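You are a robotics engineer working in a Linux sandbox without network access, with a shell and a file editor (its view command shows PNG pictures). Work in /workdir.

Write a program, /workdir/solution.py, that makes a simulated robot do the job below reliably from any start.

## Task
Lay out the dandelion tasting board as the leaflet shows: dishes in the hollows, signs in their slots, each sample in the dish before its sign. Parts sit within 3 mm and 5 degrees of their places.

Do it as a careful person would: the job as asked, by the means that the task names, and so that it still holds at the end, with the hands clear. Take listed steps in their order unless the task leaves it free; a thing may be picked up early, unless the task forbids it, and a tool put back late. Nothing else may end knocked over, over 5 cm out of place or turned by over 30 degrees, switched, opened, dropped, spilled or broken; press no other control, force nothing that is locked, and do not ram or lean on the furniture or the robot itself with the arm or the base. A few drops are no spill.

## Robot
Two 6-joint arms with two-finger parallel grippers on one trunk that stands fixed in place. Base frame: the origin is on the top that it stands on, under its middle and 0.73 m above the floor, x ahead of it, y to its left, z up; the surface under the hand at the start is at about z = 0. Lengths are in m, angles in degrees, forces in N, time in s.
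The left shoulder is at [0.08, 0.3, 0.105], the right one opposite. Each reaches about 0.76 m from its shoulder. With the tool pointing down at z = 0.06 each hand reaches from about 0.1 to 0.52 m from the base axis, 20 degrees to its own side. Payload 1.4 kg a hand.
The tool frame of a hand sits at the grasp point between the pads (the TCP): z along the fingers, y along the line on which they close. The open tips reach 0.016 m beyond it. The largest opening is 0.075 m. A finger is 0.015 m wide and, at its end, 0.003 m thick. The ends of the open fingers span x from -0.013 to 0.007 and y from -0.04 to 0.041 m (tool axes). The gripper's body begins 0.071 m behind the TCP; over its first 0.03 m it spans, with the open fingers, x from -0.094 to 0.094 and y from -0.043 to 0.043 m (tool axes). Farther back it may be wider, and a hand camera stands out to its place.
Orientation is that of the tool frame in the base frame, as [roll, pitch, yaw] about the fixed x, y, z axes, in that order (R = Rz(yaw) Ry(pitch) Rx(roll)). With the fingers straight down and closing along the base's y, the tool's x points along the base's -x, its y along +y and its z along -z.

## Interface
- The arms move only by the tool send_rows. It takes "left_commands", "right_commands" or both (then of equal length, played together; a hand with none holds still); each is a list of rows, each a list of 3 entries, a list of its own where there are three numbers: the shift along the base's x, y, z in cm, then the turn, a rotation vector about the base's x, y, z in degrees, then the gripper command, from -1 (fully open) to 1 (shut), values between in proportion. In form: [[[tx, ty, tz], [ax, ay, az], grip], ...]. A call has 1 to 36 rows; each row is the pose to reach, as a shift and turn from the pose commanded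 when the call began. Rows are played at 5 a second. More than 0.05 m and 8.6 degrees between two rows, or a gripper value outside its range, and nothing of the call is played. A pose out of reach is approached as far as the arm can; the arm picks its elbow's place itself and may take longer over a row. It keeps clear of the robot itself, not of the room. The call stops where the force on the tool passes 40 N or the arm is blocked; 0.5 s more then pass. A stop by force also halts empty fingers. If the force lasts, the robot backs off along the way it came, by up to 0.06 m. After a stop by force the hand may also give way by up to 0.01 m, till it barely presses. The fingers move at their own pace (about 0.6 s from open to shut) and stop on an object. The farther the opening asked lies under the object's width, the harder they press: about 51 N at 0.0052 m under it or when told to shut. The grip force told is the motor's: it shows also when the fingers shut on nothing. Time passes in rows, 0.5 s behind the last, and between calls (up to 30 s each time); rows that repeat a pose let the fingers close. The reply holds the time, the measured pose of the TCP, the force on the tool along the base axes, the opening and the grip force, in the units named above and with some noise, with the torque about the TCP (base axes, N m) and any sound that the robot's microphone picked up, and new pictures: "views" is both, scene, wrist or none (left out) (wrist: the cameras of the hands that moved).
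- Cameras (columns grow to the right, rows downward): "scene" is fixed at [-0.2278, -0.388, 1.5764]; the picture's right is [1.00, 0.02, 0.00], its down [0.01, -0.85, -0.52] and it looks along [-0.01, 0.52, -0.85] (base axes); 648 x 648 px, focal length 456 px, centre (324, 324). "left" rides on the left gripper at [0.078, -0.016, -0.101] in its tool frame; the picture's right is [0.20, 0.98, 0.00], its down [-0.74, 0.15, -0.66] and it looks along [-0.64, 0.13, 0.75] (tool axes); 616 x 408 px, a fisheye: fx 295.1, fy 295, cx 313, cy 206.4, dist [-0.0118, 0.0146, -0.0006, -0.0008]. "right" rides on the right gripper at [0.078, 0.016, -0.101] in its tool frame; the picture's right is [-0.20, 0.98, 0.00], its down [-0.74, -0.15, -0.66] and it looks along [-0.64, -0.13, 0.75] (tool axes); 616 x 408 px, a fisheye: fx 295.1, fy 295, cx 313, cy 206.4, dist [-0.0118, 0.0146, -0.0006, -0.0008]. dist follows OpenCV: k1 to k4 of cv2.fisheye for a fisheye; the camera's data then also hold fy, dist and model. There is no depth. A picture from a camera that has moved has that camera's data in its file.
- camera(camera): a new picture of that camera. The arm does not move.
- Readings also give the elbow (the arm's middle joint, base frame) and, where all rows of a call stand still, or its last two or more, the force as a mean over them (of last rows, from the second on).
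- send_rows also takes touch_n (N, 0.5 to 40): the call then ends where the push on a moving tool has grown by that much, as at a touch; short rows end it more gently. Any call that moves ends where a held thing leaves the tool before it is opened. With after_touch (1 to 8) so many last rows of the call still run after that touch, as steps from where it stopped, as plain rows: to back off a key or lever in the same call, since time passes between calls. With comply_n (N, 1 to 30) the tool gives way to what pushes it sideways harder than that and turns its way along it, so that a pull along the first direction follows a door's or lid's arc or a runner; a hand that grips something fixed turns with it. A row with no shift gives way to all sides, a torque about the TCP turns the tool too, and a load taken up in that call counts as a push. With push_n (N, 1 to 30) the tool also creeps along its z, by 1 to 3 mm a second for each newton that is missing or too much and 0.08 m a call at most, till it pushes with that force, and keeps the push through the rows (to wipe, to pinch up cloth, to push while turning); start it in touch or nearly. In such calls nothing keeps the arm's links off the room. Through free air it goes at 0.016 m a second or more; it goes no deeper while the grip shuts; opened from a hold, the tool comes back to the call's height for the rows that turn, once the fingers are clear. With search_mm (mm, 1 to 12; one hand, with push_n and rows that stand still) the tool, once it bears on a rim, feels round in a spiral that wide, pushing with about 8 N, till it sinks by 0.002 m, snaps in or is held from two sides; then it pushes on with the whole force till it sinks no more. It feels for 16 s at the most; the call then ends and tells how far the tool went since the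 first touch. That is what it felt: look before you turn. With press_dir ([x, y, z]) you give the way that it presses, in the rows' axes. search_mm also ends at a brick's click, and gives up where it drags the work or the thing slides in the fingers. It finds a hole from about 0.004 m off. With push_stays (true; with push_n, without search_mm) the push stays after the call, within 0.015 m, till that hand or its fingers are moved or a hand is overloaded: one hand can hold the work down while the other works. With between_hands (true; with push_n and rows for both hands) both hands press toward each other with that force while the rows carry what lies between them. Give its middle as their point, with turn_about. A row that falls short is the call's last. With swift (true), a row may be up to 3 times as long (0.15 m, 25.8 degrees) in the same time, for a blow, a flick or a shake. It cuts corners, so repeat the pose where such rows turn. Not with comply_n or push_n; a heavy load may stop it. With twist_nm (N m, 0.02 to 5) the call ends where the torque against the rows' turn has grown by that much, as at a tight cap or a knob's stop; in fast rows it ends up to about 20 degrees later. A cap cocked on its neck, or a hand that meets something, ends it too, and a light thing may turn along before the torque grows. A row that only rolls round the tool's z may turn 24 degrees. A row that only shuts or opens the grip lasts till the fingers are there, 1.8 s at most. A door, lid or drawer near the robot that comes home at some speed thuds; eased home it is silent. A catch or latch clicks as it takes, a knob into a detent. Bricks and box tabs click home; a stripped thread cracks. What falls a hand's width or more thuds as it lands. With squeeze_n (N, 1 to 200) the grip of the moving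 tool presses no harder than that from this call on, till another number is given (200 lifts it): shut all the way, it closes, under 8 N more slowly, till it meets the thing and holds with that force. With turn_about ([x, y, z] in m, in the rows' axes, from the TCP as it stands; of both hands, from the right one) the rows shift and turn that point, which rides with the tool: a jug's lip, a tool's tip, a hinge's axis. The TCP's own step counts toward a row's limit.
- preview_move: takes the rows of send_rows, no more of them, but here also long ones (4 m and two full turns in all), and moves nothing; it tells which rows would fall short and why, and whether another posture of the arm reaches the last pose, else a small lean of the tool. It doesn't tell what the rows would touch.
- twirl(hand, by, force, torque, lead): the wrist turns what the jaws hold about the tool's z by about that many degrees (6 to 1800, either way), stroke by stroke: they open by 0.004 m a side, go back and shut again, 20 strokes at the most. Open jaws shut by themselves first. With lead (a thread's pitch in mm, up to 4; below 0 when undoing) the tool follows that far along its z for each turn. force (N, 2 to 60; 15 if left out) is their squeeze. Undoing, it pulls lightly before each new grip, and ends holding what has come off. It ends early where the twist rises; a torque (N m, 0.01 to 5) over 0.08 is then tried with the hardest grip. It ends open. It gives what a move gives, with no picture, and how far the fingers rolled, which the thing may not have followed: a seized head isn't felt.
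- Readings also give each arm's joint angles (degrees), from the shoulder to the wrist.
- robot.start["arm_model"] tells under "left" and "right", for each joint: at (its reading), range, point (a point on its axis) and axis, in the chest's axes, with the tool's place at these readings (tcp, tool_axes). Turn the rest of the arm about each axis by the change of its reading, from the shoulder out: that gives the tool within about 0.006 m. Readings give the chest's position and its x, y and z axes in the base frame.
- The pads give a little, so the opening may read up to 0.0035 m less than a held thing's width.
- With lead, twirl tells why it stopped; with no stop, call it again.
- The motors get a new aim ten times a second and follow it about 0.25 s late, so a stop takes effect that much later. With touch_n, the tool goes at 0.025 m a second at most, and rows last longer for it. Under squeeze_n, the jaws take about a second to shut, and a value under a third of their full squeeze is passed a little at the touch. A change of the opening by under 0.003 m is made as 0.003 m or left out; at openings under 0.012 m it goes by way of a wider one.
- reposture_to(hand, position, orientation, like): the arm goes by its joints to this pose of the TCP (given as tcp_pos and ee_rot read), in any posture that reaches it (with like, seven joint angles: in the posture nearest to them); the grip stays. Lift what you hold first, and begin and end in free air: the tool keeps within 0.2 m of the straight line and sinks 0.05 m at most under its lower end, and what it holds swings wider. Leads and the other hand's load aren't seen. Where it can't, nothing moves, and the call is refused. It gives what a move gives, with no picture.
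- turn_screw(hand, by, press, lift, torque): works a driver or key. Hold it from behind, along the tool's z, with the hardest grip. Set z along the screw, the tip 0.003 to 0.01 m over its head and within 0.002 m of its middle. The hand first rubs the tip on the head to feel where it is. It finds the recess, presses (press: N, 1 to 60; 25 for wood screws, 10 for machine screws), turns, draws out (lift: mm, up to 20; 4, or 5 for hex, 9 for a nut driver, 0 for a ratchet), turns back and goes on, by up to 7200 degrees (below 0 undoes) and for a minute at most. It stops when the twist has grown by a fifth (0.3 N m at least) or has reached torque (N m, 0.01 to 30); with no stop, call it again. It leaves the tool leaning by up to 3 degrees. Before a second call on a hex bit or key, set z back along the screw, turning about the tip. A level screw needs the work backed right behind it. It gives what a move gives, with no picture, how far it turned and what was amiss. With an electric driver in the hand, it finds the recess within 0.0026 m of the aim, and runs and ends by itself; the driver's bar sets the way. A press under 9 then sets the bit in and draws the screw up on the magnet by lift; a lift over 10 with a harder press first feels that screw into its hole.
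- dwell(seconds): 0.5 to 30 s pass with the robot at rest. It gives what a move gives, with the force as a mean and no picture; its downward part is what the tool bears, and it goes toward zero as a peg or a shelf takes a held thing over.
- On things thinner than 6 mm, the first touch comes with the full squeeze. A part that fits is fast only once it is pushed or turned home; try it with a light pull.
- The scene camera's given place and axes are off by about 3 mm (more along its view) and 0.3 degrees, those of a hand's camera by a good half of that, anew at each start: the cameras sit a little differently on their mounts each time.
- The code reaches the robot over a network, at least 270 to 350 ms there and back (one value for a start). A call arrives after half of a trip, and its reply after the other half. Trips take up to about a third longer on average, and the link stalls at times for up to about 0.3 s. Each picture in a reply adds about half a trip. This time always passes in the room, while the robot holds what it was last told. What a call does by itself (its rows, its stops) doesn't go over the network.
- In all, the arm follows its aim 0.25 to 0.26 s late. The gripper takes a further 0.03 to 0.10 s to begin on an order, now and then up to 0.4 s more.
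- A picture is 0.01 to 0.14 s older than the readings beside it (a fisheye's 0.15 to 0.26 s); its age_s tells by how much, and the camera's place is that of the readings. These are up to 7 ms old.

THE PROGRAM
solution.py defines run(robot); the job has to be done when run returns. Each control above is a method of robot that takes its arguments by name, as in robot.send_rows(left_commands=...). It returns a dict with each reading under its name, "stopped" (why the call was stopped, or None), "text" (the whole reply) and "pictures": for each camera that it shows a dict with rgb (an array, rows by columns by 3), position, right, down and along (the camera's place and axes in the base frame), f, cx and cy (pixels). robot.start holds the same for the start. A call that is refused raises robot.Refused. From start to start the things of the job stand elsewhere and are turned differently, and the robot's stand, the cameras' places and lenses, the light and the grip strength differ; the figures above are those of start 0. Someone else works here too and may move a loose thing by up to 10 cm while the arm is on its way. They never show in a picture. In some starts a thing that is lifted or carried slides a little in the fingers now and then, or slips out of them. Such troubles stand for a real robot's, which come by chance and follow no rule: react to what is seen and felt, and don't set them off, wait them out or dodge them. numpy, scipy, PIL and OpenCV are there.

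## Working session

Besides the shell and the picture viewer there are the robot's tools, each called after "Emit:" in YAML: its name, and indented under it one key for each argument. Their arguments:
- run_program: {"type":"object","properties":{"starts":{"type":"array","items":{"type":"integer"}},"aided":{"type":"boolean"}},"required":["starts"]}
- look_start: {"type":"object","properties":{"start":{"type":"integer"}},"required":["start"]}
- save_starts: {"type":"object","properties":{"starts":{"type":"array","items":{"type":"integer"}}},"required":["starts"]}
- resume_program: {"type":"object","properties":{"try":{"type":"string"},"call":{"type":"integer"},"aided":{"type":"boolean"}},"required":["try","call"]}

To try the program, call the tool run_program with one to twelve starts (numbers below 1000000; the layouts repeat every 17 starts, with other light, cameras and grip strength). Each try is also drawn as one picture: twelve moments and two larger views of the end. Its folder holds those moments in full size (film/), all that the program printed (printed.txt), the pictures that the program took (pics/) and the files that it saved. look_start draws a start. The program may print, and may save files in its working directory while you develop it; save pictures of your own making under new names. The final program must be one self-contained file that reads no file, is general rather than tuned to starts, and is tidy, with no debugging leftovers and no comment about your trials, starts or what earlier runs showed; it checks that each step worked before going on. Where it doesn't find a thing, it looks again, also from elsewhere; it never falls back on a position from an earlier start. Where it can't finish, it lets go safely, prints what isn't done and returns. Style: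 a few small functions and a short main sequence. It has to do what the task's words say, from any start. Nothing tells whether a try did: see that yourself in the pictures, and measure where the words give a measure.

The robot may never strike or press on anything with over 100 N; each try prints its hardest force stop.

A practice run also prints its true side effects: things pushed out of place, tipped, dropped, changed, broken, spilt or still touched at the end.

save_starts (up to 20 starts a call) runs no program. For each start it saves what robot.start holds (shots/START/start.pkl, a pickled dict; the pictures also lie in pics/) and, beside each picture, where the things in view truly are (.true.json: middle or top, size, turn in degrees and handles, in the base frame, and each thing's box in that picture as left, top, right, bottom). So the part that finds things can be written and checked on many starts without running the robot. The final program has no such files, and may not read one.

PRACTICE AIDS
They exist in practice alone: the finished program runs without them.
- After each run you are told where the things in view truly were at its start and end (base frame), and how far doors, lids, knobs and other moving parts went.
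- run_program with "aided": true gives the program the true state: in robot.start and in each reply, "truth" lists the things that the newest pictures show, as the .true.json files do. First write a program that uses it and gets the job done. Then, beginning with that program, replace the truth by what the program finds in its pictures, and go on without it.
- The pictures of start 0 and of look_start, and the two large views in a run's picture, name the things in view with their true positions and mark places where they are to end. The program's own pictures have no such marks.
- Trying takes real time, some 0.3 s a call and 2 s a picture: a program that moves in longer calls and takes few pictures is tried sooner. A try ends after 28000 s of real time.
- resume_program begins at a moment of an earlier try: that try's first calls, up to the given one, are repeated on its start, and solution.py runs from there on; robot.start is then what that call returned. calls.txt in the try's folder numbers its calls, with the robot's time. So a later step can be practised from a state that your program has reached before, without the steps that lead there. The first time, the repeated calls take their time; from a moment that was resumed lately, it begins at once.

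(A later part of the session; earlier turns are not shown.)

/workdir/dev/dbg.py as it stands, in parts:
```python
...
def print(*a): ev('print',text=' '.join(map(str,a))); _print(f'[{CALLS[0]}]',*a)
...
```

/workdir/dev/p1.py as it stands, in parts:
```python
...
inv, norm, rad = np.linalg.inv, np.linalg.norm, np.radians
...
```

Emit:
run_program:
  starts: [170,171,172,173,174,175,176,177,178,179]

```text
start 170: the program ran to its end; ended at 988 s after 294 calls; force stops 0; side effects: none; picture: runs/024_start170/film.png
truly, at the start (base frame, m): tasting board middle [0.414, 0.311, 0.013], turned -81.0 degrees; tasting dish middle [0.248, 0.547, 0.011], turned -97.0 degrees; lettuce sign middle [0.438, -0.004, 0.038], turned -87.0 degrees; lettuce heart middle [0.203, 0.115, 0.014], turned 19.0 degrees; tasting dish middle [0.222, 0.635, 0.011], turned -105.0 degrees; leaf sign middle [0.491, 0.059, 0.038], turned -87.0 degrees; dandelion leaf sprig middle [0.228, 0.43, 0.01], turned -89.0 degrees; tasting dish middle [0.464, 0.556, 0.011], turned -83.0 degrees; flower sign middle [0.494, -0.001, 0.038], turned -87.0 degrees; dandelion bloom middle [0.311, 0.076, 0.009], turned -68.0 degrees; tasting dish middle [0.458, 0.67, 0.011], turned -79.0 degrees; root sign middle [0.435, 0.056, 0.038], turned -87.0 degrees; root stick middle [0.219, 0.25, 0.01], turned 72.0 degrees; mill hopper middle [0.452, -0.255, 0.023], turned -90.0 degrees; grounds drawer middle [0.298, -0.246, 0.024], turned -86.0 degrees; spindle cap middle [0.377, -0.135, 0.009], turned -90.0 degrees
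truly, at the end (base frame, m): tasting board middle [0.414, 0.311, 0.013], turned -81.0 degrees; tasting dish middle [0.414, 0.191, 0.031], turned -81.0 degrees; lettuce sign middle [0.457, 0.439, 0.042], turned -82.0 degrees; lettuce heart middle [0.378, 0.427, 0.038], turned 9.0 degrees; tasting dish middle [0.403, 0.269, 0.031], turned -81.0 degrees; leaf sign middle [0.469, 0.36, 0.042], turned -82.0 degrees; dandelion leaf sprig middle [0.39, 0.349, 0.034], turned 11.0 degrees; tasting dish middle [0.389, 0.349, 0.031], turned -81.0 degrees; flower sign middle [0.482, 0.281, 0.042], turned -82.0 degrees; dandelion bloom middle [0.403, 0.269, 0.033], turned -111.0 degrees; tasting dish middle [0.378, 0.427, 0.031], turned -80.0 degrees; root sign middle [0.493, 0.202, 0.042], turned -81.0 degrees; root stick middle [0.414, 0.191, 0.034], turned 9.0 degrees; mill hopper middle [0.452, -0.255, 0.023], turned -90.0 degrees; grounds drawer middle [0.298, -0.246, 0.024], turned -86.0 degrees; spindle cap middle [0.377, -0.135, 0.009], turned -90.0 degrees
The board is laid out.

start 171: the program ran to its end; ended at 1025 s after 305 calls; force stops 0; side effects: none; picture: runs/024_start171/film.png
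truly, at the start (base frame, m): tasting board middle [0.428, 0.309, 0.013], turned -86.0 degrees; tasting dish middle [0.284, 0.55, 0.011], turned -91.0 degrees; lettuce sign middle [0.419, 0.025, 0.038], turned -99.0 degrees; lettuce heart middle [0.334, 0.024, 0.014], turned -19.0 degrees; tasting dish middle [0.253, 0.646, 0.011], turned -94.0 degrees; leaf sign middle [0.484, 0.076, 0.038], turned -99.0 degrees; dandelion leaf sprig middle [0.263, 0.37, 0.01], turned -108.0 degrees; tasting dish middle [0.409, 0.545, 0.011], turned -71.0 degrees; flower sign middle [0.475, 0.017, 0.038], turned -99.0 degrees; dandelion bloom middle [0.24, 0.121, 0.009], turned -116.0 degrees; tasting dish middle [0.551, 0.603, 0.011], turned -85.0 degrees; root sign middle [0.428, 0.085, 0.038], turned -99.0 degrees; root stick middle [0.281, 0.207, 0.01], turned 95.0 degrees; mill hopper middle [0.452, -0.255, 0.023], turned -90.0 degrees; grounds drawer middle [0.298, -0.246, 0.024], turned -86.0 degrees; spindle cap middle [0.377, -0.135, 0.009], turned -90.0 degrees
truly, at the end (base frame, m): tasting board middle [0.428, 0.309, 0.013], turned -86.0 degrees; tasting dish middle [0.417, 0.188, 0.031], turned -87.0 degrees; lettuce sign middle [0.481, 0.432, 0.042], turned -86.0 degrees; lettuce heart middle [0.401, 0.428, 0.038], turned 3.0 degrees; tasting dish middle [0.406, 0.348, 0.031], turned -87.0 degrees; leaf sign middle [0.487, 0.353, 0.042], turned -87.0 degrees; dandelion leaf sprig middle [0.405, 0.347, 0.034], turned 4.0 degrees; tasting dish middle [0.412, 0.268, 0.031], turned -86.0 degrees; flower sign middle [0.491, 0.273, 0.042], turned -86.0 degrees; dandelion bloom middle [0.414, 0.269, 0.033], turned -145.0 degrees; tasting dish middle [0.402, 0.428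, 0.031], turned -87.0 degrees; root sign middle [0.497, 0.193, 0.042], turned -86.0 degrees; root stick middle [0.417, 0.189, 0.034], turned 4.0 degrees; mill hopper middle [0.452, -0.255, 0.023], turned -90.0 degrees; grounds drawer middle [0.298, -0.246, 0.024], turned -86.0 degrees; spindle cap middle [0.377, -0.135, 0.009], turned -90.0 degrees
Trying again: the dish for the lettuce is no longer where it was
The board is laid out.

start 172: the program ran to its end; ended at 1075 s after 323 calls; force stops 0; side effects: none; picture: runs/024_start172/film.png
truly, at the start (base frame, m): tasting board middle [0.418, 0.208, 0.013], turned -91.0 degrees; tasting dish middle [0.191, 0.443, 0.011], turned -115.0 degrees; lettuce sign middle [0.439, -0.09, 0.038], turned -100.0 degrees; lettuce heart middle [0.168, 0.025, 0.014], turned 33.0 degrees; tasting dish middle [0.29, 0.556, 0.011], turned -80.0 degrees; leaf sign middle [0.505, -0.04, 0.038], turned -100.0 degrees; dandelion leaf sprig middle [0.266, 0.282, 0.01], turned -107.0 degrees; tasting dish middle [0.404, 0.436, 0.011], turned -97.0 degrees; flower sign middle [0.494, -0.099, 0.038], turned -100.0 degrees; dandelion bloom middle [0.274, 0.066, 0.009], turned -85.0 degrees; tasting dish middle [0.439, 0.551, 0.011], turned -124.0 degrees; root sign middle [0.45, -0.031, 0.038], turned -100.0 degrees; root stick middle [0.209, 0.155, 0.01], turned 69.0 degrees; mill hopper middle [0.452, -0.355, 0.023], turned -90.0 degrees; spindle cap middle [0.377, -0.235, 0.009], turned -90.0 degrees; grounds drawer middle [0.298, -0.346, 0.024], turned -86.0 degrees
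truly, at the end (base frame, m): tasting board middle [0.418, 0.208, 0.013], turned -91.0 degrees; tasting dish middle [0.397, 0.088, 0.031], turned -92.0 degrees; lettuce sign middle [0.482, 0.326, 0.042], turned -92.0 degrees; lettuce heart middle [0.402, 0.327, 0.038], turned -1.0 degrees; tasting dish middle [0.399, 0.168, 0.031], turned -91.0 degrees; leaf sign middle [0.48, 0.246, 0.042], turned -92.0 degrees; dandelion leaf sprig middle [0.402, 0.247, 0.034], turned -1.0 degrees; tasting dish middle [0.4, 0.247, 0.031], turned -92.0 degrees; flower sign middle [0.479, 0.166, 0.042], turned -91.0 degrees; dandelion bloom middle [0.4, 0.168, 0.033], turned -115.0 degrees; tasting dish middle [0.403, 0.328, 0.031], turned -91.0 degrees; root sign middle [0.476, 0.087, 0.042], turned -91.0 degrees; root stick middle [0.396, 0.089, 0.034], turned -1.0 degrees; mill hopper middle [0.452, -0.355, 0.023], turned -90.0 degrees; spindle cap middle [0.377, -0.235, 0.009], turned -90.0 degrees; grounds drawer middle [0.298, -0.346, 0.024], turned -86.0 degrees
Trying again: the dish for the lettuce is no longer where it was
The board is laid out.

start 173: the program ran to its end; ended at 1015 s after 296 calls; force stops 0; side effects: none; picture: runs/024_start173/film.png
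truly, at the start (base frame, m): tasting board middle [0.362, 0.366, 0.013], turned -94.0 degrees; tasting dish middle [0.232, 0.602, 0.011], turned -96.0 degrees; lettuce sign middle [0.383, 0.054, 0.038], turned -74.0 degrees; lettuce heart middle [0.261, 0.032, 0.014], turned -35.0 degrees; tasting dish middle [0.17, 0.705, 0.011], turned -58.0 degrees; leaf sign middle [0.42, 0.127, 0.038], turned -74.0 degrees; dandelion leaf sprig middle [0.177, 0.386, 0.01], turned -57.0 degrees; tasting dish middle [0.395, 0.599, 0.011], turned -90.0 degrees; flower sign middle [0.436, 0.069, 0.038], turned -74.0 degrees; dandelion bloom middle [0.134, 0.165, 0.009], turned -86.0 degrees; tasting dish middle [0.432, 0.681, 0.011], turned -80.0 degrees; root sign middle [0.366, 0.111, 0.038], turned -74.0 degrees; root stick middle [0.201, 0.227, 0.01], turned 82.0 degrees; mill hopper middle [0.402, -0.205, 0.023], turned -90.0 degrees; tasting leaflet middle [0.578, 0.371, 0.133], turned -91.0 degrees; grounds drawer middle [0.248, -0.196, 0.024], turned -86.0 degrees
truly, at the end (base frame, m): tasting board middle [0.362, 0.366, 0.013], turned -94.0 degrees; tasting dish middle [0.335, 0.248, 0.031], turned -94.0 degrees; lettuce sign middle [0.433, 0.481, 0.042], turned -95.0 degrees; lettuce heart middle [0.354, 0.487, 0.038], turned -4.0 degrees; tasting dish middle [0.347, 0.408, 0.031], turned -94.0 degrees; leaf sign middle [0.427, 0.402, 0.042], turned -95.0 degrees; dandelion leaf sprig middle [0.347, 0.407, 0.034], turned -4.0 degrees; tasting dish middle [0.341, 0.328, 0.031], turned -94.0 degrees; flower sign middle [0.42, 0.322, 0.042], turned -94.0 degrees; dandelion bloom middle [0.34, 0.326, 0.033], turned 29.0 degrees; tasting dish middle [0.354, 0.487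, 0.031], turned -94.0 degrees; root sign middle [0.416, 0.242, 0.042], turned -94.0 degrees; root stick middle [0.336, 0.249, 0.034], turned -4.0 degrees; mill hopper middle [0.402, -0.205, 0.023], turned -90.0 degrees; grounds drawer middle [0.248, -0.196, 0.024], turned -86.0 degrees; burr spindle middle [0.397, -0.505, 0.073], turned -90.0 degrees
The board is laid out.

start 174: the program ran to its end; ended at 973 s after 290 calls; force stops 0; side effects: none; picture: runs/024_start174/film.png
truly, at the start (base frame, m): tasting board middle [0.393, 0.372, 0.013], turned -94.0 degrees; tasting dish middle [0.204, 0.564, 0.011], turned -103.0 degrees; lettuce sign middle [0.38, 0.026, 0.038], turned -98.0 degrees; lettuce heart middle [0.216, 0.078, 0.014], turned -4.0 degrees; tasting dish middle [0.279, 0.685, 0.011], turned -123.0 degrees; leaf sign middle [0.444, 0.078, 0.038], turned -98.0 degrees; dandelion leaf sprig middle [0.236, 0.464, 0.01], turned -77.0 degrees; tasting dish middle [0.454, 0.599, 0.011], turned -99.0 degrees; flower sign middle [0.436, 0.019, 0.038], turned -98.0 degrees; dandelion bloom middle [0.231, 0.164, 0.009], turned -114.0 degrees; tasting dish middle [0.429, 0.719, 0.011], turned -92.0 degrees; root sign middle [0.388, 0.086, 0.038], turned -98.0 degrees; root stick middle [0.225, 0.308, 0.01], turned 113.0 degrees; mill hopper middle [0.452, -0.205, 0.023], turned -90.0 degrees; grounds drawer middle [0.298, -0.196, 0.024], turned -86.0 degrees; tasting leaflet middle [0.613, 0.335, 0.133], turned -86.0 degrees
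truly, at the end (base frame, m): tasting board middle [0.393, 0.372, 0.013], turned -94.0 degrees; tasting dish middle [0.367, 0.254, 0.031], turned -94.0 degrees; lettuce sign middle [0.461, 0.488, 0.042], turned -94.0 degrees; lettuce heart middle [0.382, 0.493, 0.038], turned -4.0 degrees; tasting dish middle [0.371, 0.334, 0.031], turned -94.0 degrees; leaf sign middle [0.456, 0.408, 0.042], turned -94.0 degrees; dandelion leaf sprig middle [0.377, 0.413, 0.034], turned -4.0 degrees; tasting dish middle [0.377, 0.414, 0.031], turned -94.0 degrees; flower sign middle [0.453, 0.328, 0.042], turned -94.0 degrees; dandelion bloom middle [0.372, 0.334, 0.033], turned 4.0 degrees; tasting dish middle [0.383, 0.494, 0.031], turned -94.0 degrees; root sign middle [0.447, 0.249, 0.042], turned -94.0 degrees; root stick middle [0.368, 0.254, 0.034], turned -4.0 degrees; mill hopper middle [0.452, -0.205, 0.023], turned -90.0 degrees; grounds drawer middle [0.298, -0.196, 0.024], turned -86.0 degrees; burr spindle middle [0.447, -0.505, 0.073], turned -90.0 degrees
The board is laid out.

start 175: the program ran to its end; ended at 1103 s after 331 calls; force stops 0; side effects: none; picture: runs/024_start175/film.png
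truly, at the start (base frame, m): tasting board middle [0.357, 0.357, 0.013], turned -92.0 degrees; tasting dish middle [0.191, 0.602, 0.011], turned -96.0 degrees; lettuce sign middle [0.431, 0.065, 0.038], turned -112.0 degrees; lettuce heart middle [0.344, 0.046, 0.014], turned -1.0 degrees; tasting dish middle [0.202, 0.698, 0.011], turned -80.0 degrees; leaf sign middle [0.506, 0.099, 0.038], turned -112.0 degrees; dandelion leaf sprig middle [0.159, 0.417, 0.01], turned -117.0 degrees; tasting dish middle [0.393, 0.587, 0.011], turned -82.0 degrees; flower sign middle [0.483, 0.044, 0.038], turned -112.0 degrees; dandelion bloom middle [0.337, 0.11, 0.009], turned -88.0 degrees; tasting dish middle [0.405, 0.686, 0.011], turned -123.0 degrees; root sign middle [0.454, 0.121, 0.038], turned -112.0 degrees; root stick middle [0.226, 0.339, 0.01], turned 89.0 degrees; mill hopper middle [0.402, -0.205, 0.023], turned -90.0 degrees; tasting leaflet middle [0.577, 0.383, 0.133], turned -90.0 degrees; grounds drawer middle [0.248, -0.196, 0.024], turned -86.0 degrees
truly, at the end (base frame, m): tasting board middle [0.357, 0.357, 0.013], turned -92.0 degrees; tasting dish middle [0.335, 0.238, 0.031], turned -92.0 degrees; lettuce sign middle [0.423, 0.475, 0.042], turned -92.0 degrees; lettuce heart middle [0.341, 0.478, 0.038], turned -3.0 degrees; tasting dish middle [0.341, 0.398, 0.031], turned -92.0 degrees; leaf sign middle [0.42, 0.395, 0.042], turned -92.0 degrees; dandelion leaf sprig middle [0.34, 0.398, 0.034], turned -2.0 degrees; tasting dish middle [0.337, 0.318, 0.031], turned -92.0 degrees; flower sign middle [0.418, 0.315, 0.042], turned -92.0 degrees; dandelion bloom middle [0.336, 0.316, 0.033], turned 32.0 degrees; tasting dish middle [0.343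, 0.479, 0.031], turned -92.0 degrees; root sign middle [0.415, 0.236, 0.042], turned -92.0 degrees; root stick middle [0.335, 0.239, 0.034], turned -2.0 degrees; mill hopper middle [0.402, -0.205, 0.023], turned -90.0 degrees; grounds drawer middle [0.248, -0.196, 0.024], turned -86.0 degrees; burr spindle middle [0.397, -0.505, 0.073], turned -90.0 degrees
Trying again: stopped in row 5 (left hand): the held thing left the tool; the commanded pose is now the measured one
The board is laid out.

start 176: the program ran to its end; ended at 1126 s after 330 calls; force stops 0; side effects: none; picture: runs/024_start176/film.png
truly, at the start (base frame, m): tasting board middle [0.401, 0.326, 0.013], turned -95.0 degrees; tasting dish middle [0.225, 0.56, 0.011], turned -93.0 degrees; lettuce sign middle [0.404, 0.021, 0.038], turned -79.0 degrees; lettuce heart middle [0.157, 0.06, 0.014], turned -6.0 degrees; tasting dish middle [0.25, 0.653, 0.011], turned -73.0 degrees; leaf sign middle [0.447, 0.091, 0.038], turned -79.0 degrees; dandelion leaf sprig middle [0.23, 0.387, 0.01], turned -55.0 degrees; tasting dish middle [0.449, 0.551, 0.011], turned -88.0 degrees; flower sign middle [0.459, 0.032, 0.038], turned -79.0 degrees; dandelion bloom middle [0.254, 0.13, 0.009], turned -113.0 degrees; tasting dish middle [0.423, 0.647, 0.011], turned -102.0 degrees; root sign middle [0.392, 0.08, 0.038], turned -79.0 degrees; root stick middle [0.22, 0.244, 0.01], turned 101.0 degrees; mill hopper middle [0.452, -0.255, 0.023], turned -90.0 degrees; grounds drawer middle [0.298, -0.246, 0.024], turned -86.0 degrees; spindle cap middle [0.377, -0.135, 0.009], turned -90.0 degrees
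truly, at the end (base frame, m): tasting board middle [0.401, 0.326, 0.013], turned -95.0 degrees; tasting dish middle [0.373, 0.209, 0.031], turned -95.0 degrees; lettuce sign middle [0.473, 0.441, 0.042], turned -97.0 degrees; lettuce heart middle [0.394, 0.448, 0.038], turned -5.0 degrees; tasting dish middle [0.379, 0.288, 0.031], turned -95.0 degrees; leaf sign middle [0.467, 0.361, 0.042], turned -95.0 degrees; dandelion leaf sprig middle [0.388, 0.367, 0.034], turned -5.0 degrees; tasting dish middle [0.387, 0.368, 0.031], turned -95.0 degrees; flower sign middle [0.458, 0.281, 0.042], turned -95.0 degrees; dandelion bloom middle [0.378, 0.289, 0.033], turned 17.0 degrees; tasting dish middle [0.395, 0.448, 0.031], turned -95.0 degrees; root sign middle [0.453, 0.202, 0.042], turned -95.0 degrees; root stick middle [0.373, 0.209, 0.034], turned -5.0 degrees; mill hopper middle [0.452, -0.255, 0.023], turned -90.0 degrees; grounds drawer middle [0.298, -0.246, 0.024], turned -86.0 degrees; spindle cap middle [0.377, -0.135, 0.009], turned -90.0 degrees
Trying again: stopped in row 3 (left hand): the held thing left the tool; the commanded pose is now the measured one
The board is laid out.

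start 177: the program ran to its end; ended at 1362 s after 404 calls; force stops 0; side effects: none; picture: runs/024_start177/film.png
truly, at the start (base frame, m): tasting board middle [0.389, 0.331, 0.013], turned -89.0 degrees; tasting dish middle [0.218, 0.532, 0.011], turned -108.0 degrees; lettuce sign middle [0.432, 0.028, 0.038], turned -65.0 degrees; lettuce heart middle [0.206, 0.056, 0.014], turned -6.0 degrees; tasting dish middle [0.242, 0.661, 0.011], turned -84.0 degrees; leaf sign middle [0.458, 0.106, 0.038], turned -65.0 degrees; dandelion leaf sprig middle [0.212, 0.361, 0.01], turned -55.0 degrees; tasting dish middle [0.431, 0.546, 0.011], turned -93.0 degrees; flower sign middle [0.483, 0.051, 0.038], turned -65.0 degrees; dandelion bloom middle [0.293, 0.046, 0.009], turned -64.0 degrees; tasting dish middle [0.397, 0.671, 0.011], turned -88.0 degrees; root sign middle [0.407, 0.082, 0.038], turned -65.0 degrees; root stick middle [0.247, 0.18, 0.01], turned 101.0 degrees; mill hopper middle [0.452, -0.255, 0.023], turned -90.0 degrees; grounds drawer middle [0.298, -0.246, 0.024], turned -86.0 degrees; spindle cap middle [0.377, -0.135, 0.009], turned -90.0 degrees
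truly, at the end (base frame, m): tasting board middle [0.389, 0.331, 0.013], turned -89.0 degrees; tasting dish middle [0.372, 0.211, 0.031], turned -90.0 degrees; lettuce sign middle [0.45, 0.452, 0.042], turned -91.0 degrees; lettuce heart middle [0.37, 0.451, 0.038], turned 0.0 degrees; tasting dish middle [0.371, 0.291, 0.031], turned -90.0 degrees; leaf sign middle [0.449, 0.372, 0.042], turned -89.0 degrees; dandelion leaf sprig middle [0.371, 0.371, 0.034], turned 1.0 degrees; tasting dish middle [0.37, 0.372, 0.031], turned -89.0 degrees; flower sign middle [0.451, 0.292, 0.042], turned -90.0 degrees; dandelion bloom middle [0.372, 0.291, 0.033], turned 99.0 degrees; tasting dish middle [0.37, 0.451, 0.031], turned -89.0 degrees; root sign middle [0.451, 0.212, 0.042], turned -90.0 degrees; root stick middle [0.374, 0.211, 0.034], turned 0.0 degrees; mill hopper middle [0.452, -0.255, 0.023], turned -90.0 degrees; grounds drawer middle [0.298, -0.246, 0.024], turned -86.0 degrees; spindle cap middle [0.377, -0.135, 0.009], turned -90.0 degrees
Trying again: stopped in row 5 (left hand): the held thing left the tool; the commanded pose is now the measured one
Trying again: the dish for the lettuce does not go in
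The board is laid out.

start 178: the program ran to its end; ended at 1095 s after 354 calls; force stops 0; side effects: none; picture: runs/024_start178/film.png
truly, at the start (base frame, m): tasting board middle [0.344, 0.172, 0.013], turned -92.0 degrees; tasting dish middle [0.248, 0.399, 0.011], turned -86.0 degrees; lettuce sign middle [0.438, -0.113, 0.038], turned -95.0 degrees; lettuce heart middle [0.146, -0.123, 0.014], turned -42.0 degrees; tasting dish middle [0.195, 0.507, 0.011], turned -105.0 degrees; leaf sign middle [0.499, -0.058, 0.038], turned -95.0 degrees; dandelion leaf sprig middle [0.143, 0.216, 0.01], turned -88.0 degrees; tasting dish middle [0.37, 0.399, 0.011], turned -93.0 degrees; flower sign middle [0.494, -0.118, 0.038], turned -95.0 degrees; dandelion bloom middle [0.291, -0.069, 0.009], turned -93.0 degrees; tasting dish middle [0.349, 0.51, 0.011], turned -82.0 degrees; root sign middle [0.443, -0.054, 0.038], turned -95.0 degrees; root stick middle [0.2, 0.059, 0.01], turned 86.0 degrees; spindle cap middle [0.327, -0.285, 0.009], turned -90.0 degrees; mill hopper middle [0.402, -0.405, 0.023], turned -90.0 degrees; tasting leaflet middle [0.564, 0.215, 0.133], turned -86.0 degrees
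truly, at the end (base frame, m): tasting board middle [0.344, 0.172, 0.013], turned -92.0 degrees; tasting dish middle [0.321, 0.052, 0.031], turned -92.0 degrees; lettuce sign middle [0.411, 0.289, 0.042], turned -95.0 degrees; lettuce heart middle [0.33, 0.293, 0.038], turned -3.0 degrees; tasting dish middle [0.331, 0.293, 0.031], turned -93.0 degrees; leaf sign middle [0.407, 0.209, 0.042], turned -94.0 degrees; dandelion leaf sprig middle [0.329, 0.213, 0.034], turned -3.0 degrees; tasting dish middle [0.328, 0.213, 0.031], turned -93.0 degrees; flower sign middle [0.404, 0.129, 0.042], turned -94.0 degrees; dandelion bloom middle [0.324, 0.134, 0.033], turned -123.0 degrees; tasting dish middle [0.324, 0.133, 0.031], turned -93.0 degrees; root sign middle [0.401, 0.049, 0.042], turned -92.0 degrees; root stick middle [0.322, 0.053, 0.034], turned -2.0 degrees; spindle cap middle [0.327, -0.285, 0.009], turned -90.0 degrees; mill hopper middle [0.402, -0.405, 0.023], turned -90.0 degrees; spacer collar middle [0.237, -0.285, 0.008], turned -90.0 degrees
The board is laid out.

start 179: the program ran to its end; ended at 1116 s after 325 calls; force stops 0; side effects: none; picture: runs/024_start179/film.png
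truly, at the start (base frame, m): tasting board middle [0.414, 0.307, 0.013], turned -94.0 degrees; tasting dish middle [0.259, 0.535, 0.011], turned -90.0 degrees; lettuce sign middle [0.463, -0.018, 0.038], turned -57.0 degrees; tasting dish middle [0.248, 0.643, 0.011], turned -124.0 degrees; leaf sign middle [0.478, 0.063, 0.038], turned -57.0 degrees; dandelion leaf sprig middle [0.243, 0.418, 0.01], turned -105.0 degrees; tasting dish middle [0.463, 0.531, 0.011], turned -84.0 degrees; flower sign middle [0.51, 0.013, 0.038], turned -57.0 degrees; dandelion bloom middle [0.357, 0.031, 0.009], turned -111.0 degrees; tasting dish middle [0.432, 0.63, 0.011], turned -94.0 degrees; root sign middle [0.43, 0.033, 0.038], turned -57.0 degrees; root stick middle [0.246, 0.293, 0.01], turned 51.0 degrees; mill hopper middle [0.452, -0.255, 0.023], turned -90.0 degrees; grounds drawer middle [0.298, -0.246, 0.024], turned -86.0 degrees; spindle cap middle [0.377, -0.135, 0.009], turned -90.0 degrees; spacer collar middle [0.287, -0.135, 0.008], turned -90.0 degrees
truly, at the end (base frame, m): tasting board middle [0.414, 0.307, 0.013], turned -94.0 degrees; tasting dish middle [0.387, 0.188, 0.031], turned -94.0 degrees; lettuce sign middle [0.485, 0.421, 0.042], turned -96.0 degrees; lettuce heart middle [0.404, 0.428, 0.038], turned -5.0 degrees; tasting dish middle [0.392, 0.268, 0.031], turned 86.0 degrees; leaf sign middle [0.478, 0.342, 0.042], turned -95.0 degrees; dandelion leaf sprig middle [0.399, 0.348, 0.034], turned -4.0 degrees; tasting dish middle [0.399, 0.348, 0.031], turned -94.0 degrees; flower sign middle [0.473, 0.262, 0.042], turned -95.0 degrees; dandelion bloom middle [0.393, 0.267, 0.033], turned 1.0 degrees; tasting dish middle [0.406, 0.429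, 0.031], turned -94.0 degrees; root sign middle [0.467, 0.183, 0.042], turned -94.0 degrees; root stick middle [0.387, 0.188, 0.034], turned -4.0 degrees; mill hopper middle [0.452, -0.255, 0.023], turned -90.0 degrees; grounds drawer middle [0.298, -0.246, 0.024], turned -86.0 degrees; spindle cap middle [0.377, -0.135, 0.009], turned -90.0 degrees
The board is laid out.
```

```bash
cd /workdir/dev; cat > chk.py <<'E'
import sys,numpy as np
# line: start | board x y yaw | 4 dishes | signs root bloom sprig lettuce | samples root bloom sprig lettuce   (mm, degrees)
R=[-120,-40,40,120]
for l in open(sys.argv[1]):
    s,b,d,g,m=l.split('|'); f=lambda t:np.array(t.split(),float).reshape(-1,3); b=f(b)[0]; a=np.radians(b[2]+90); M=np.array([[np.cos(a),np.sin(a)],[-np.sin(a),np.cos(a)]])
    def off(P,x,base,per):
        q=(P[:,:2]-b[:2])@M.T; 
        if per==180: o=np.argsort(q[:,1]); q=q[o]; P=P[o]
        return np.linalg.norm(q-np.c_[[x]*4,R],axis=1),np.abs((P[:,2]-b[2]-base+per/2)%per-per/2)
    D,G,S=off(f(d),-18,0,180),off(f(g),61.6,0,360),off(f(m),-18,90,360); S[1][1]=0
    print(s,*(f"{n} {v[0].round(1)} mm, turn<= {v[1].max():.0f};" for n,v in (('dish',D),('sign',G),('sample',S))),'OK' if max(v[0].max() for v in (D,G,S))<=3 and max(v[1].max() for v in (D,G,S))<=5 else 'CHECK')
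E
cat > r24.txt <<'E'
170|414 311 -81|414 191 -81 403 269 -81 389 349 -81 378 427 -80|493 202 -81 482 281 -82 469 360 -82 457 439 -82|414 191 9 403 269 -111 390 349 11 378 427 9
171|428 309 -86|417 188 -87 406 348 -87 412 268 -86 402 428 -87|497 193 -86 491 273 -86 487 353 -87 481 432 -86|417 189 4 414 269 -145 405 347 4 401 428 3
172|418 208 -91|397 88 -92 399 168 -91 400 247 -92 403 328 -91|476 87 -91 479 166 -91 480 246 -92 482 326 -92|396 89 -1 400 168 -115 402 247 -1 402 327 -1
173|362 366 -94|335 248 -94 347 408 -94 341 328 -94 354 487 -94|416 242 -94 420 322 -94 427 402 -95 433 481 -95|336 249 -4 340 326 29 347 407 -4 354 487 -4
174|393 372 -94|367 254 -94 371 334 -94 377 414 -94 383 494 -94|447 249 -94 453 328 -94 456 408 -94 461 488 -94|368 254 -4 372 334 4 377 413 -4 382 493 -4
175|357 357 -92|335 238 -92 341 398 -92 337 318 -92 343 479 -92|415 236 -92 418 315 -92 420 395 -92 423 475 -92|335 239 -2 336 316 32 340 398 -2 341 478 -3
176|401 326 -95|373 209 -95 379 288 -95 387 368 -95 395 448 -95|453 202 -95 458 281 -95 467 361 -95 473 441 -97|373 209 -5 378 289 17 388 367 -5 394 448 -5
177|389 331 -89|372 211 -90 371 291 -90 370 372 -89 370 451 -89|451 212 -90 451 292 -90 449 372 -89 450 452 -91|374 211 0 372 291 99 371 371 1 370 451 0
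178|344 172 -92|321 52 -92 331 293 -93 328 213 -93 324 133 -93|401 49 -92 404 129 -94 407 209 -94 411 289 -95|322 53 -2 324 134 -123 329 213 -3 330 293 -3
179|414 307 -94|387 188 -94 392 268 86 399 348 -94 406 429 -94|467 183 -94 473 262 -95 478 342 -95 485 421 -96|387 188 -4 393 267 1 399 348 -4 404 428 -5
E
python3 chk.py r24.txt
```

```text
170 dish [1.7 0.6 1.6 0.6] mm, turn<= 1; sign [0.6 0.9 0.4 0.9] mm, turn<= 1; sample [1.7 0.6 1.3 0.6] mm, turn<= 2; OK
171 dish [1.4 0.8 1.3 0.6] mm, turn<= 1; sign [1.  1.3 0.4 1. ] mm, turn<= 1; sample [1.7 1.6 2.3 0.9] mm, turn<= 1; OK
172 dish [1.  0.4 1.5 1. ] mm, turn<= 1; sign [1.5 0.9 1.  1. ] mm, turn<= 1; sample [2.  0.8 1.8 1.3] mm, turn<= 0; OK
173 dish [0.8 0.7 0.9 1.6] mm, turn<= 0; sign [0.9 0.7 0.9 1.2] mm, turn<= 1; sample [1.5 1.8 0.2 1.6] mm, turn<= 0; OK
174 dish [0.6 1.4 1.2 1.1] mm, turn<= 0; sign [1.4 1.4 1.3 1.9] mm, turn<= 0; sample [1.4 0.7 0.8 1.4] mm, turn<= 0; OK
175 dish [0.3 0.7 0.7 1.5] mm, turn<= 0; sign [1.2 0.8 0.2 0.3] mm, turn<= 0; sample [1.3 2.3 0.6 2.2] mm, turn<= 1; OK
176 dish [1.  0.6 0.7 1.7] mm, turn<= 0; sign [1.4 0.9 1.3 0.8] mm, turn<= 2; sample [1.  2.  1.5 1. ] mm, turn<= 0; OK
177 dish [1.1 0.8 1.4 1.1] mm, turn<= 1; sign [1.7 0.3 0.9 1.5] mm, turn<= 2; sample [1.  0.4 0.8 1.1] mm, turn<= 1; OK
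178 dish [1.1 0.7 0.7 0.9] mm, turn<= 1; sign [1.  0.9 0.8 1.5] mm, turn<= 3; sample [0.3 1.5 1.6 0.5] mm, turn<= 1; OK
179 dish [0.9 1.3 0.2 1.9] mm, turn<= 0; sign [0.1 0.9 0.7 1.8] mm, turn<= 2; sample [0.9 1.4 0.2 0.4] mm, turn<= 1; OK
```

View /workdir/runs/024_start177/film.png

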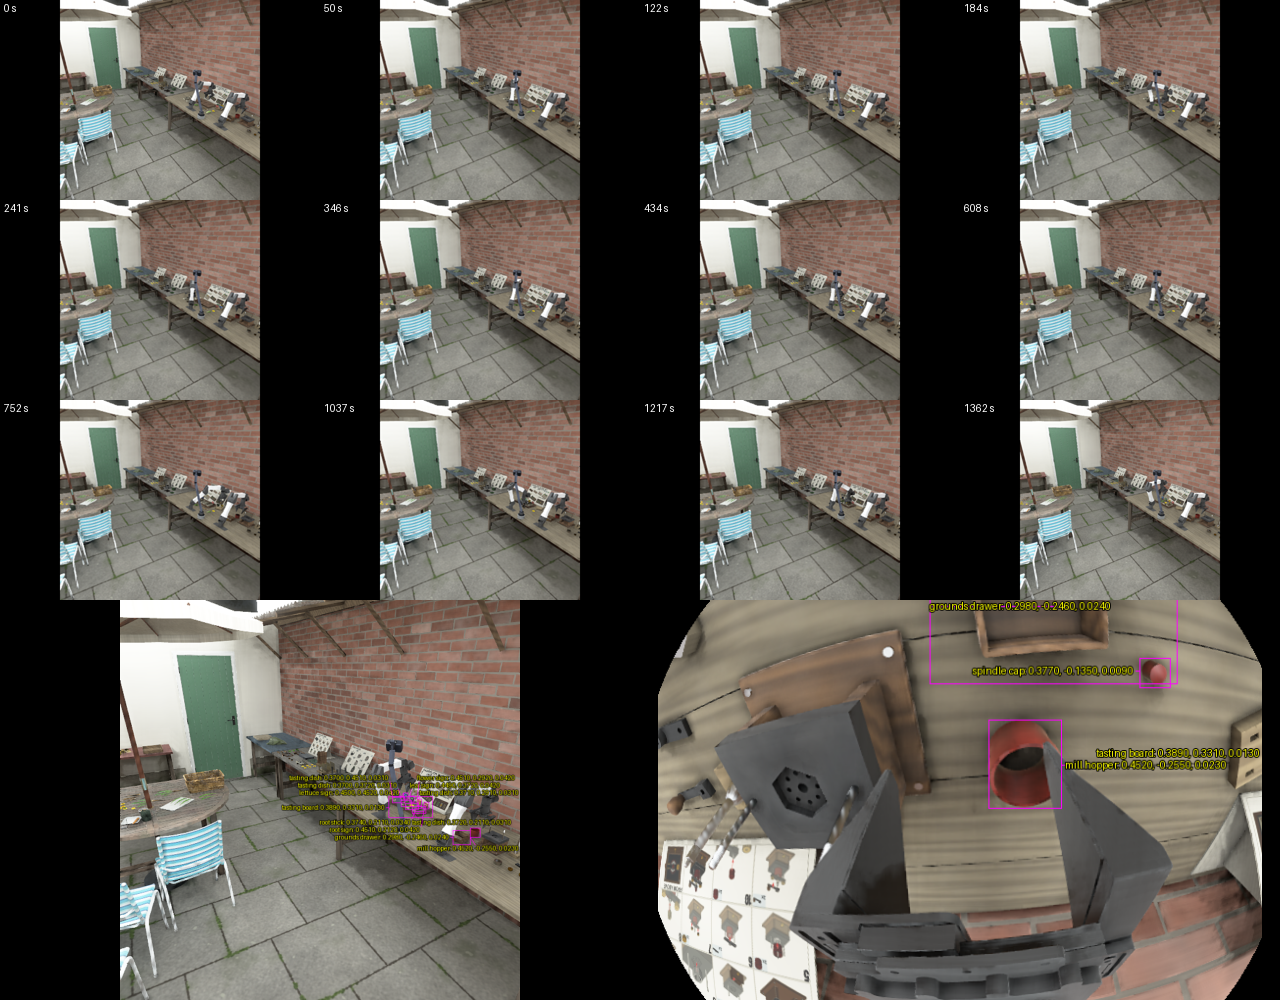

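```bash
cd /workdir; ls; wc -l solution.py; md5sum solution.py; ls runs | tail -15; ls runs/024_start177/pics | tail -5; cat dev/chk.py; head -3 dev/r24.txt
```

```text
__pycache__
dev
pics
runs
shots
solution.py
start0
1428 solution.py
87a5d2aa501cce006f9742319e14813a  solution.py
023_start166
023_start167
024_start170
024_start171
024_start172
024_start173
024_start174
024_start175
024_start176
024_start177
024_start178
024_start179
dead
x19_start104
x19_start113
452_left.png
454_left.json
454_left.png
455_left.json
455_left.png
import sys,numpy as np
# line: start | board x y yaw | 4 dishes | signs root bloom sprig lettuce | samples root bloom sprig lettuce   (mm, degrees)
R=[-120,-40,40,120]
for l in open(sys.argv[1]):
    s,b,d,g,m=l.split('|'); f=lambda t:np.array(t.split(),float).reshape(-1,3); b=f(b)[0]; a=np.radians(b[2]+90); M=np.array([[np.cos(a),np.sin(a)],[-np.sin(a),np.cos(a)]])
    def off(P,x,base,per):
        q=(P[:,:2]-b[:2])@M.T; 
        if per==180: o=np.argsort(q[:,1]); q=q[o]; P=P[o]
        return np.linalg.norm(q-np.c_[[x]*4,R],axis=1),np.abs((P[:,2]-b[2]-base+per/2)%per-per/2)
    D,G,S=off(f(d),-18,0,180),off(f(g),61.6,0,360),off(f(m),-18,90,360); S[1][1]=0
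    print(s,*(f"{n} {v[0].round(1)} mm, turn<= {v[1].max():.0f};" for n,v in (('dish',D),('sign',G),('sample',S))),'OK' if max(v[0].max() for v in (D,G,S))<=3 and max(v[1].max() for v in (D,G,S))<=5 else 'CHECK')
170|414 311 -81|414 191 -81 403 269 -81 389 349 -81 378 427 -80|493 202 -81 482 281 -82 469 360 -82 457 439 -82|414 191 9 403 269 -111 390 349 11 378 427 9
171|428 309 -86|417 188 -87 406 348 -87 412 268 -86 402 428 -87|497 193 -86 491 273 -86 487 353 -87 481 432 -86|417 189 4 414 269 -145 405 347 4 401 428 3
172|418 208 -91|397 88 -92 399 168 -91 400 247 -92 403 328 -91|476 87 -91 479 166 -91 480 246 -92 482 326 -92|396 89 -1 400 168 -115 402 247 -1 402 327 -1
```

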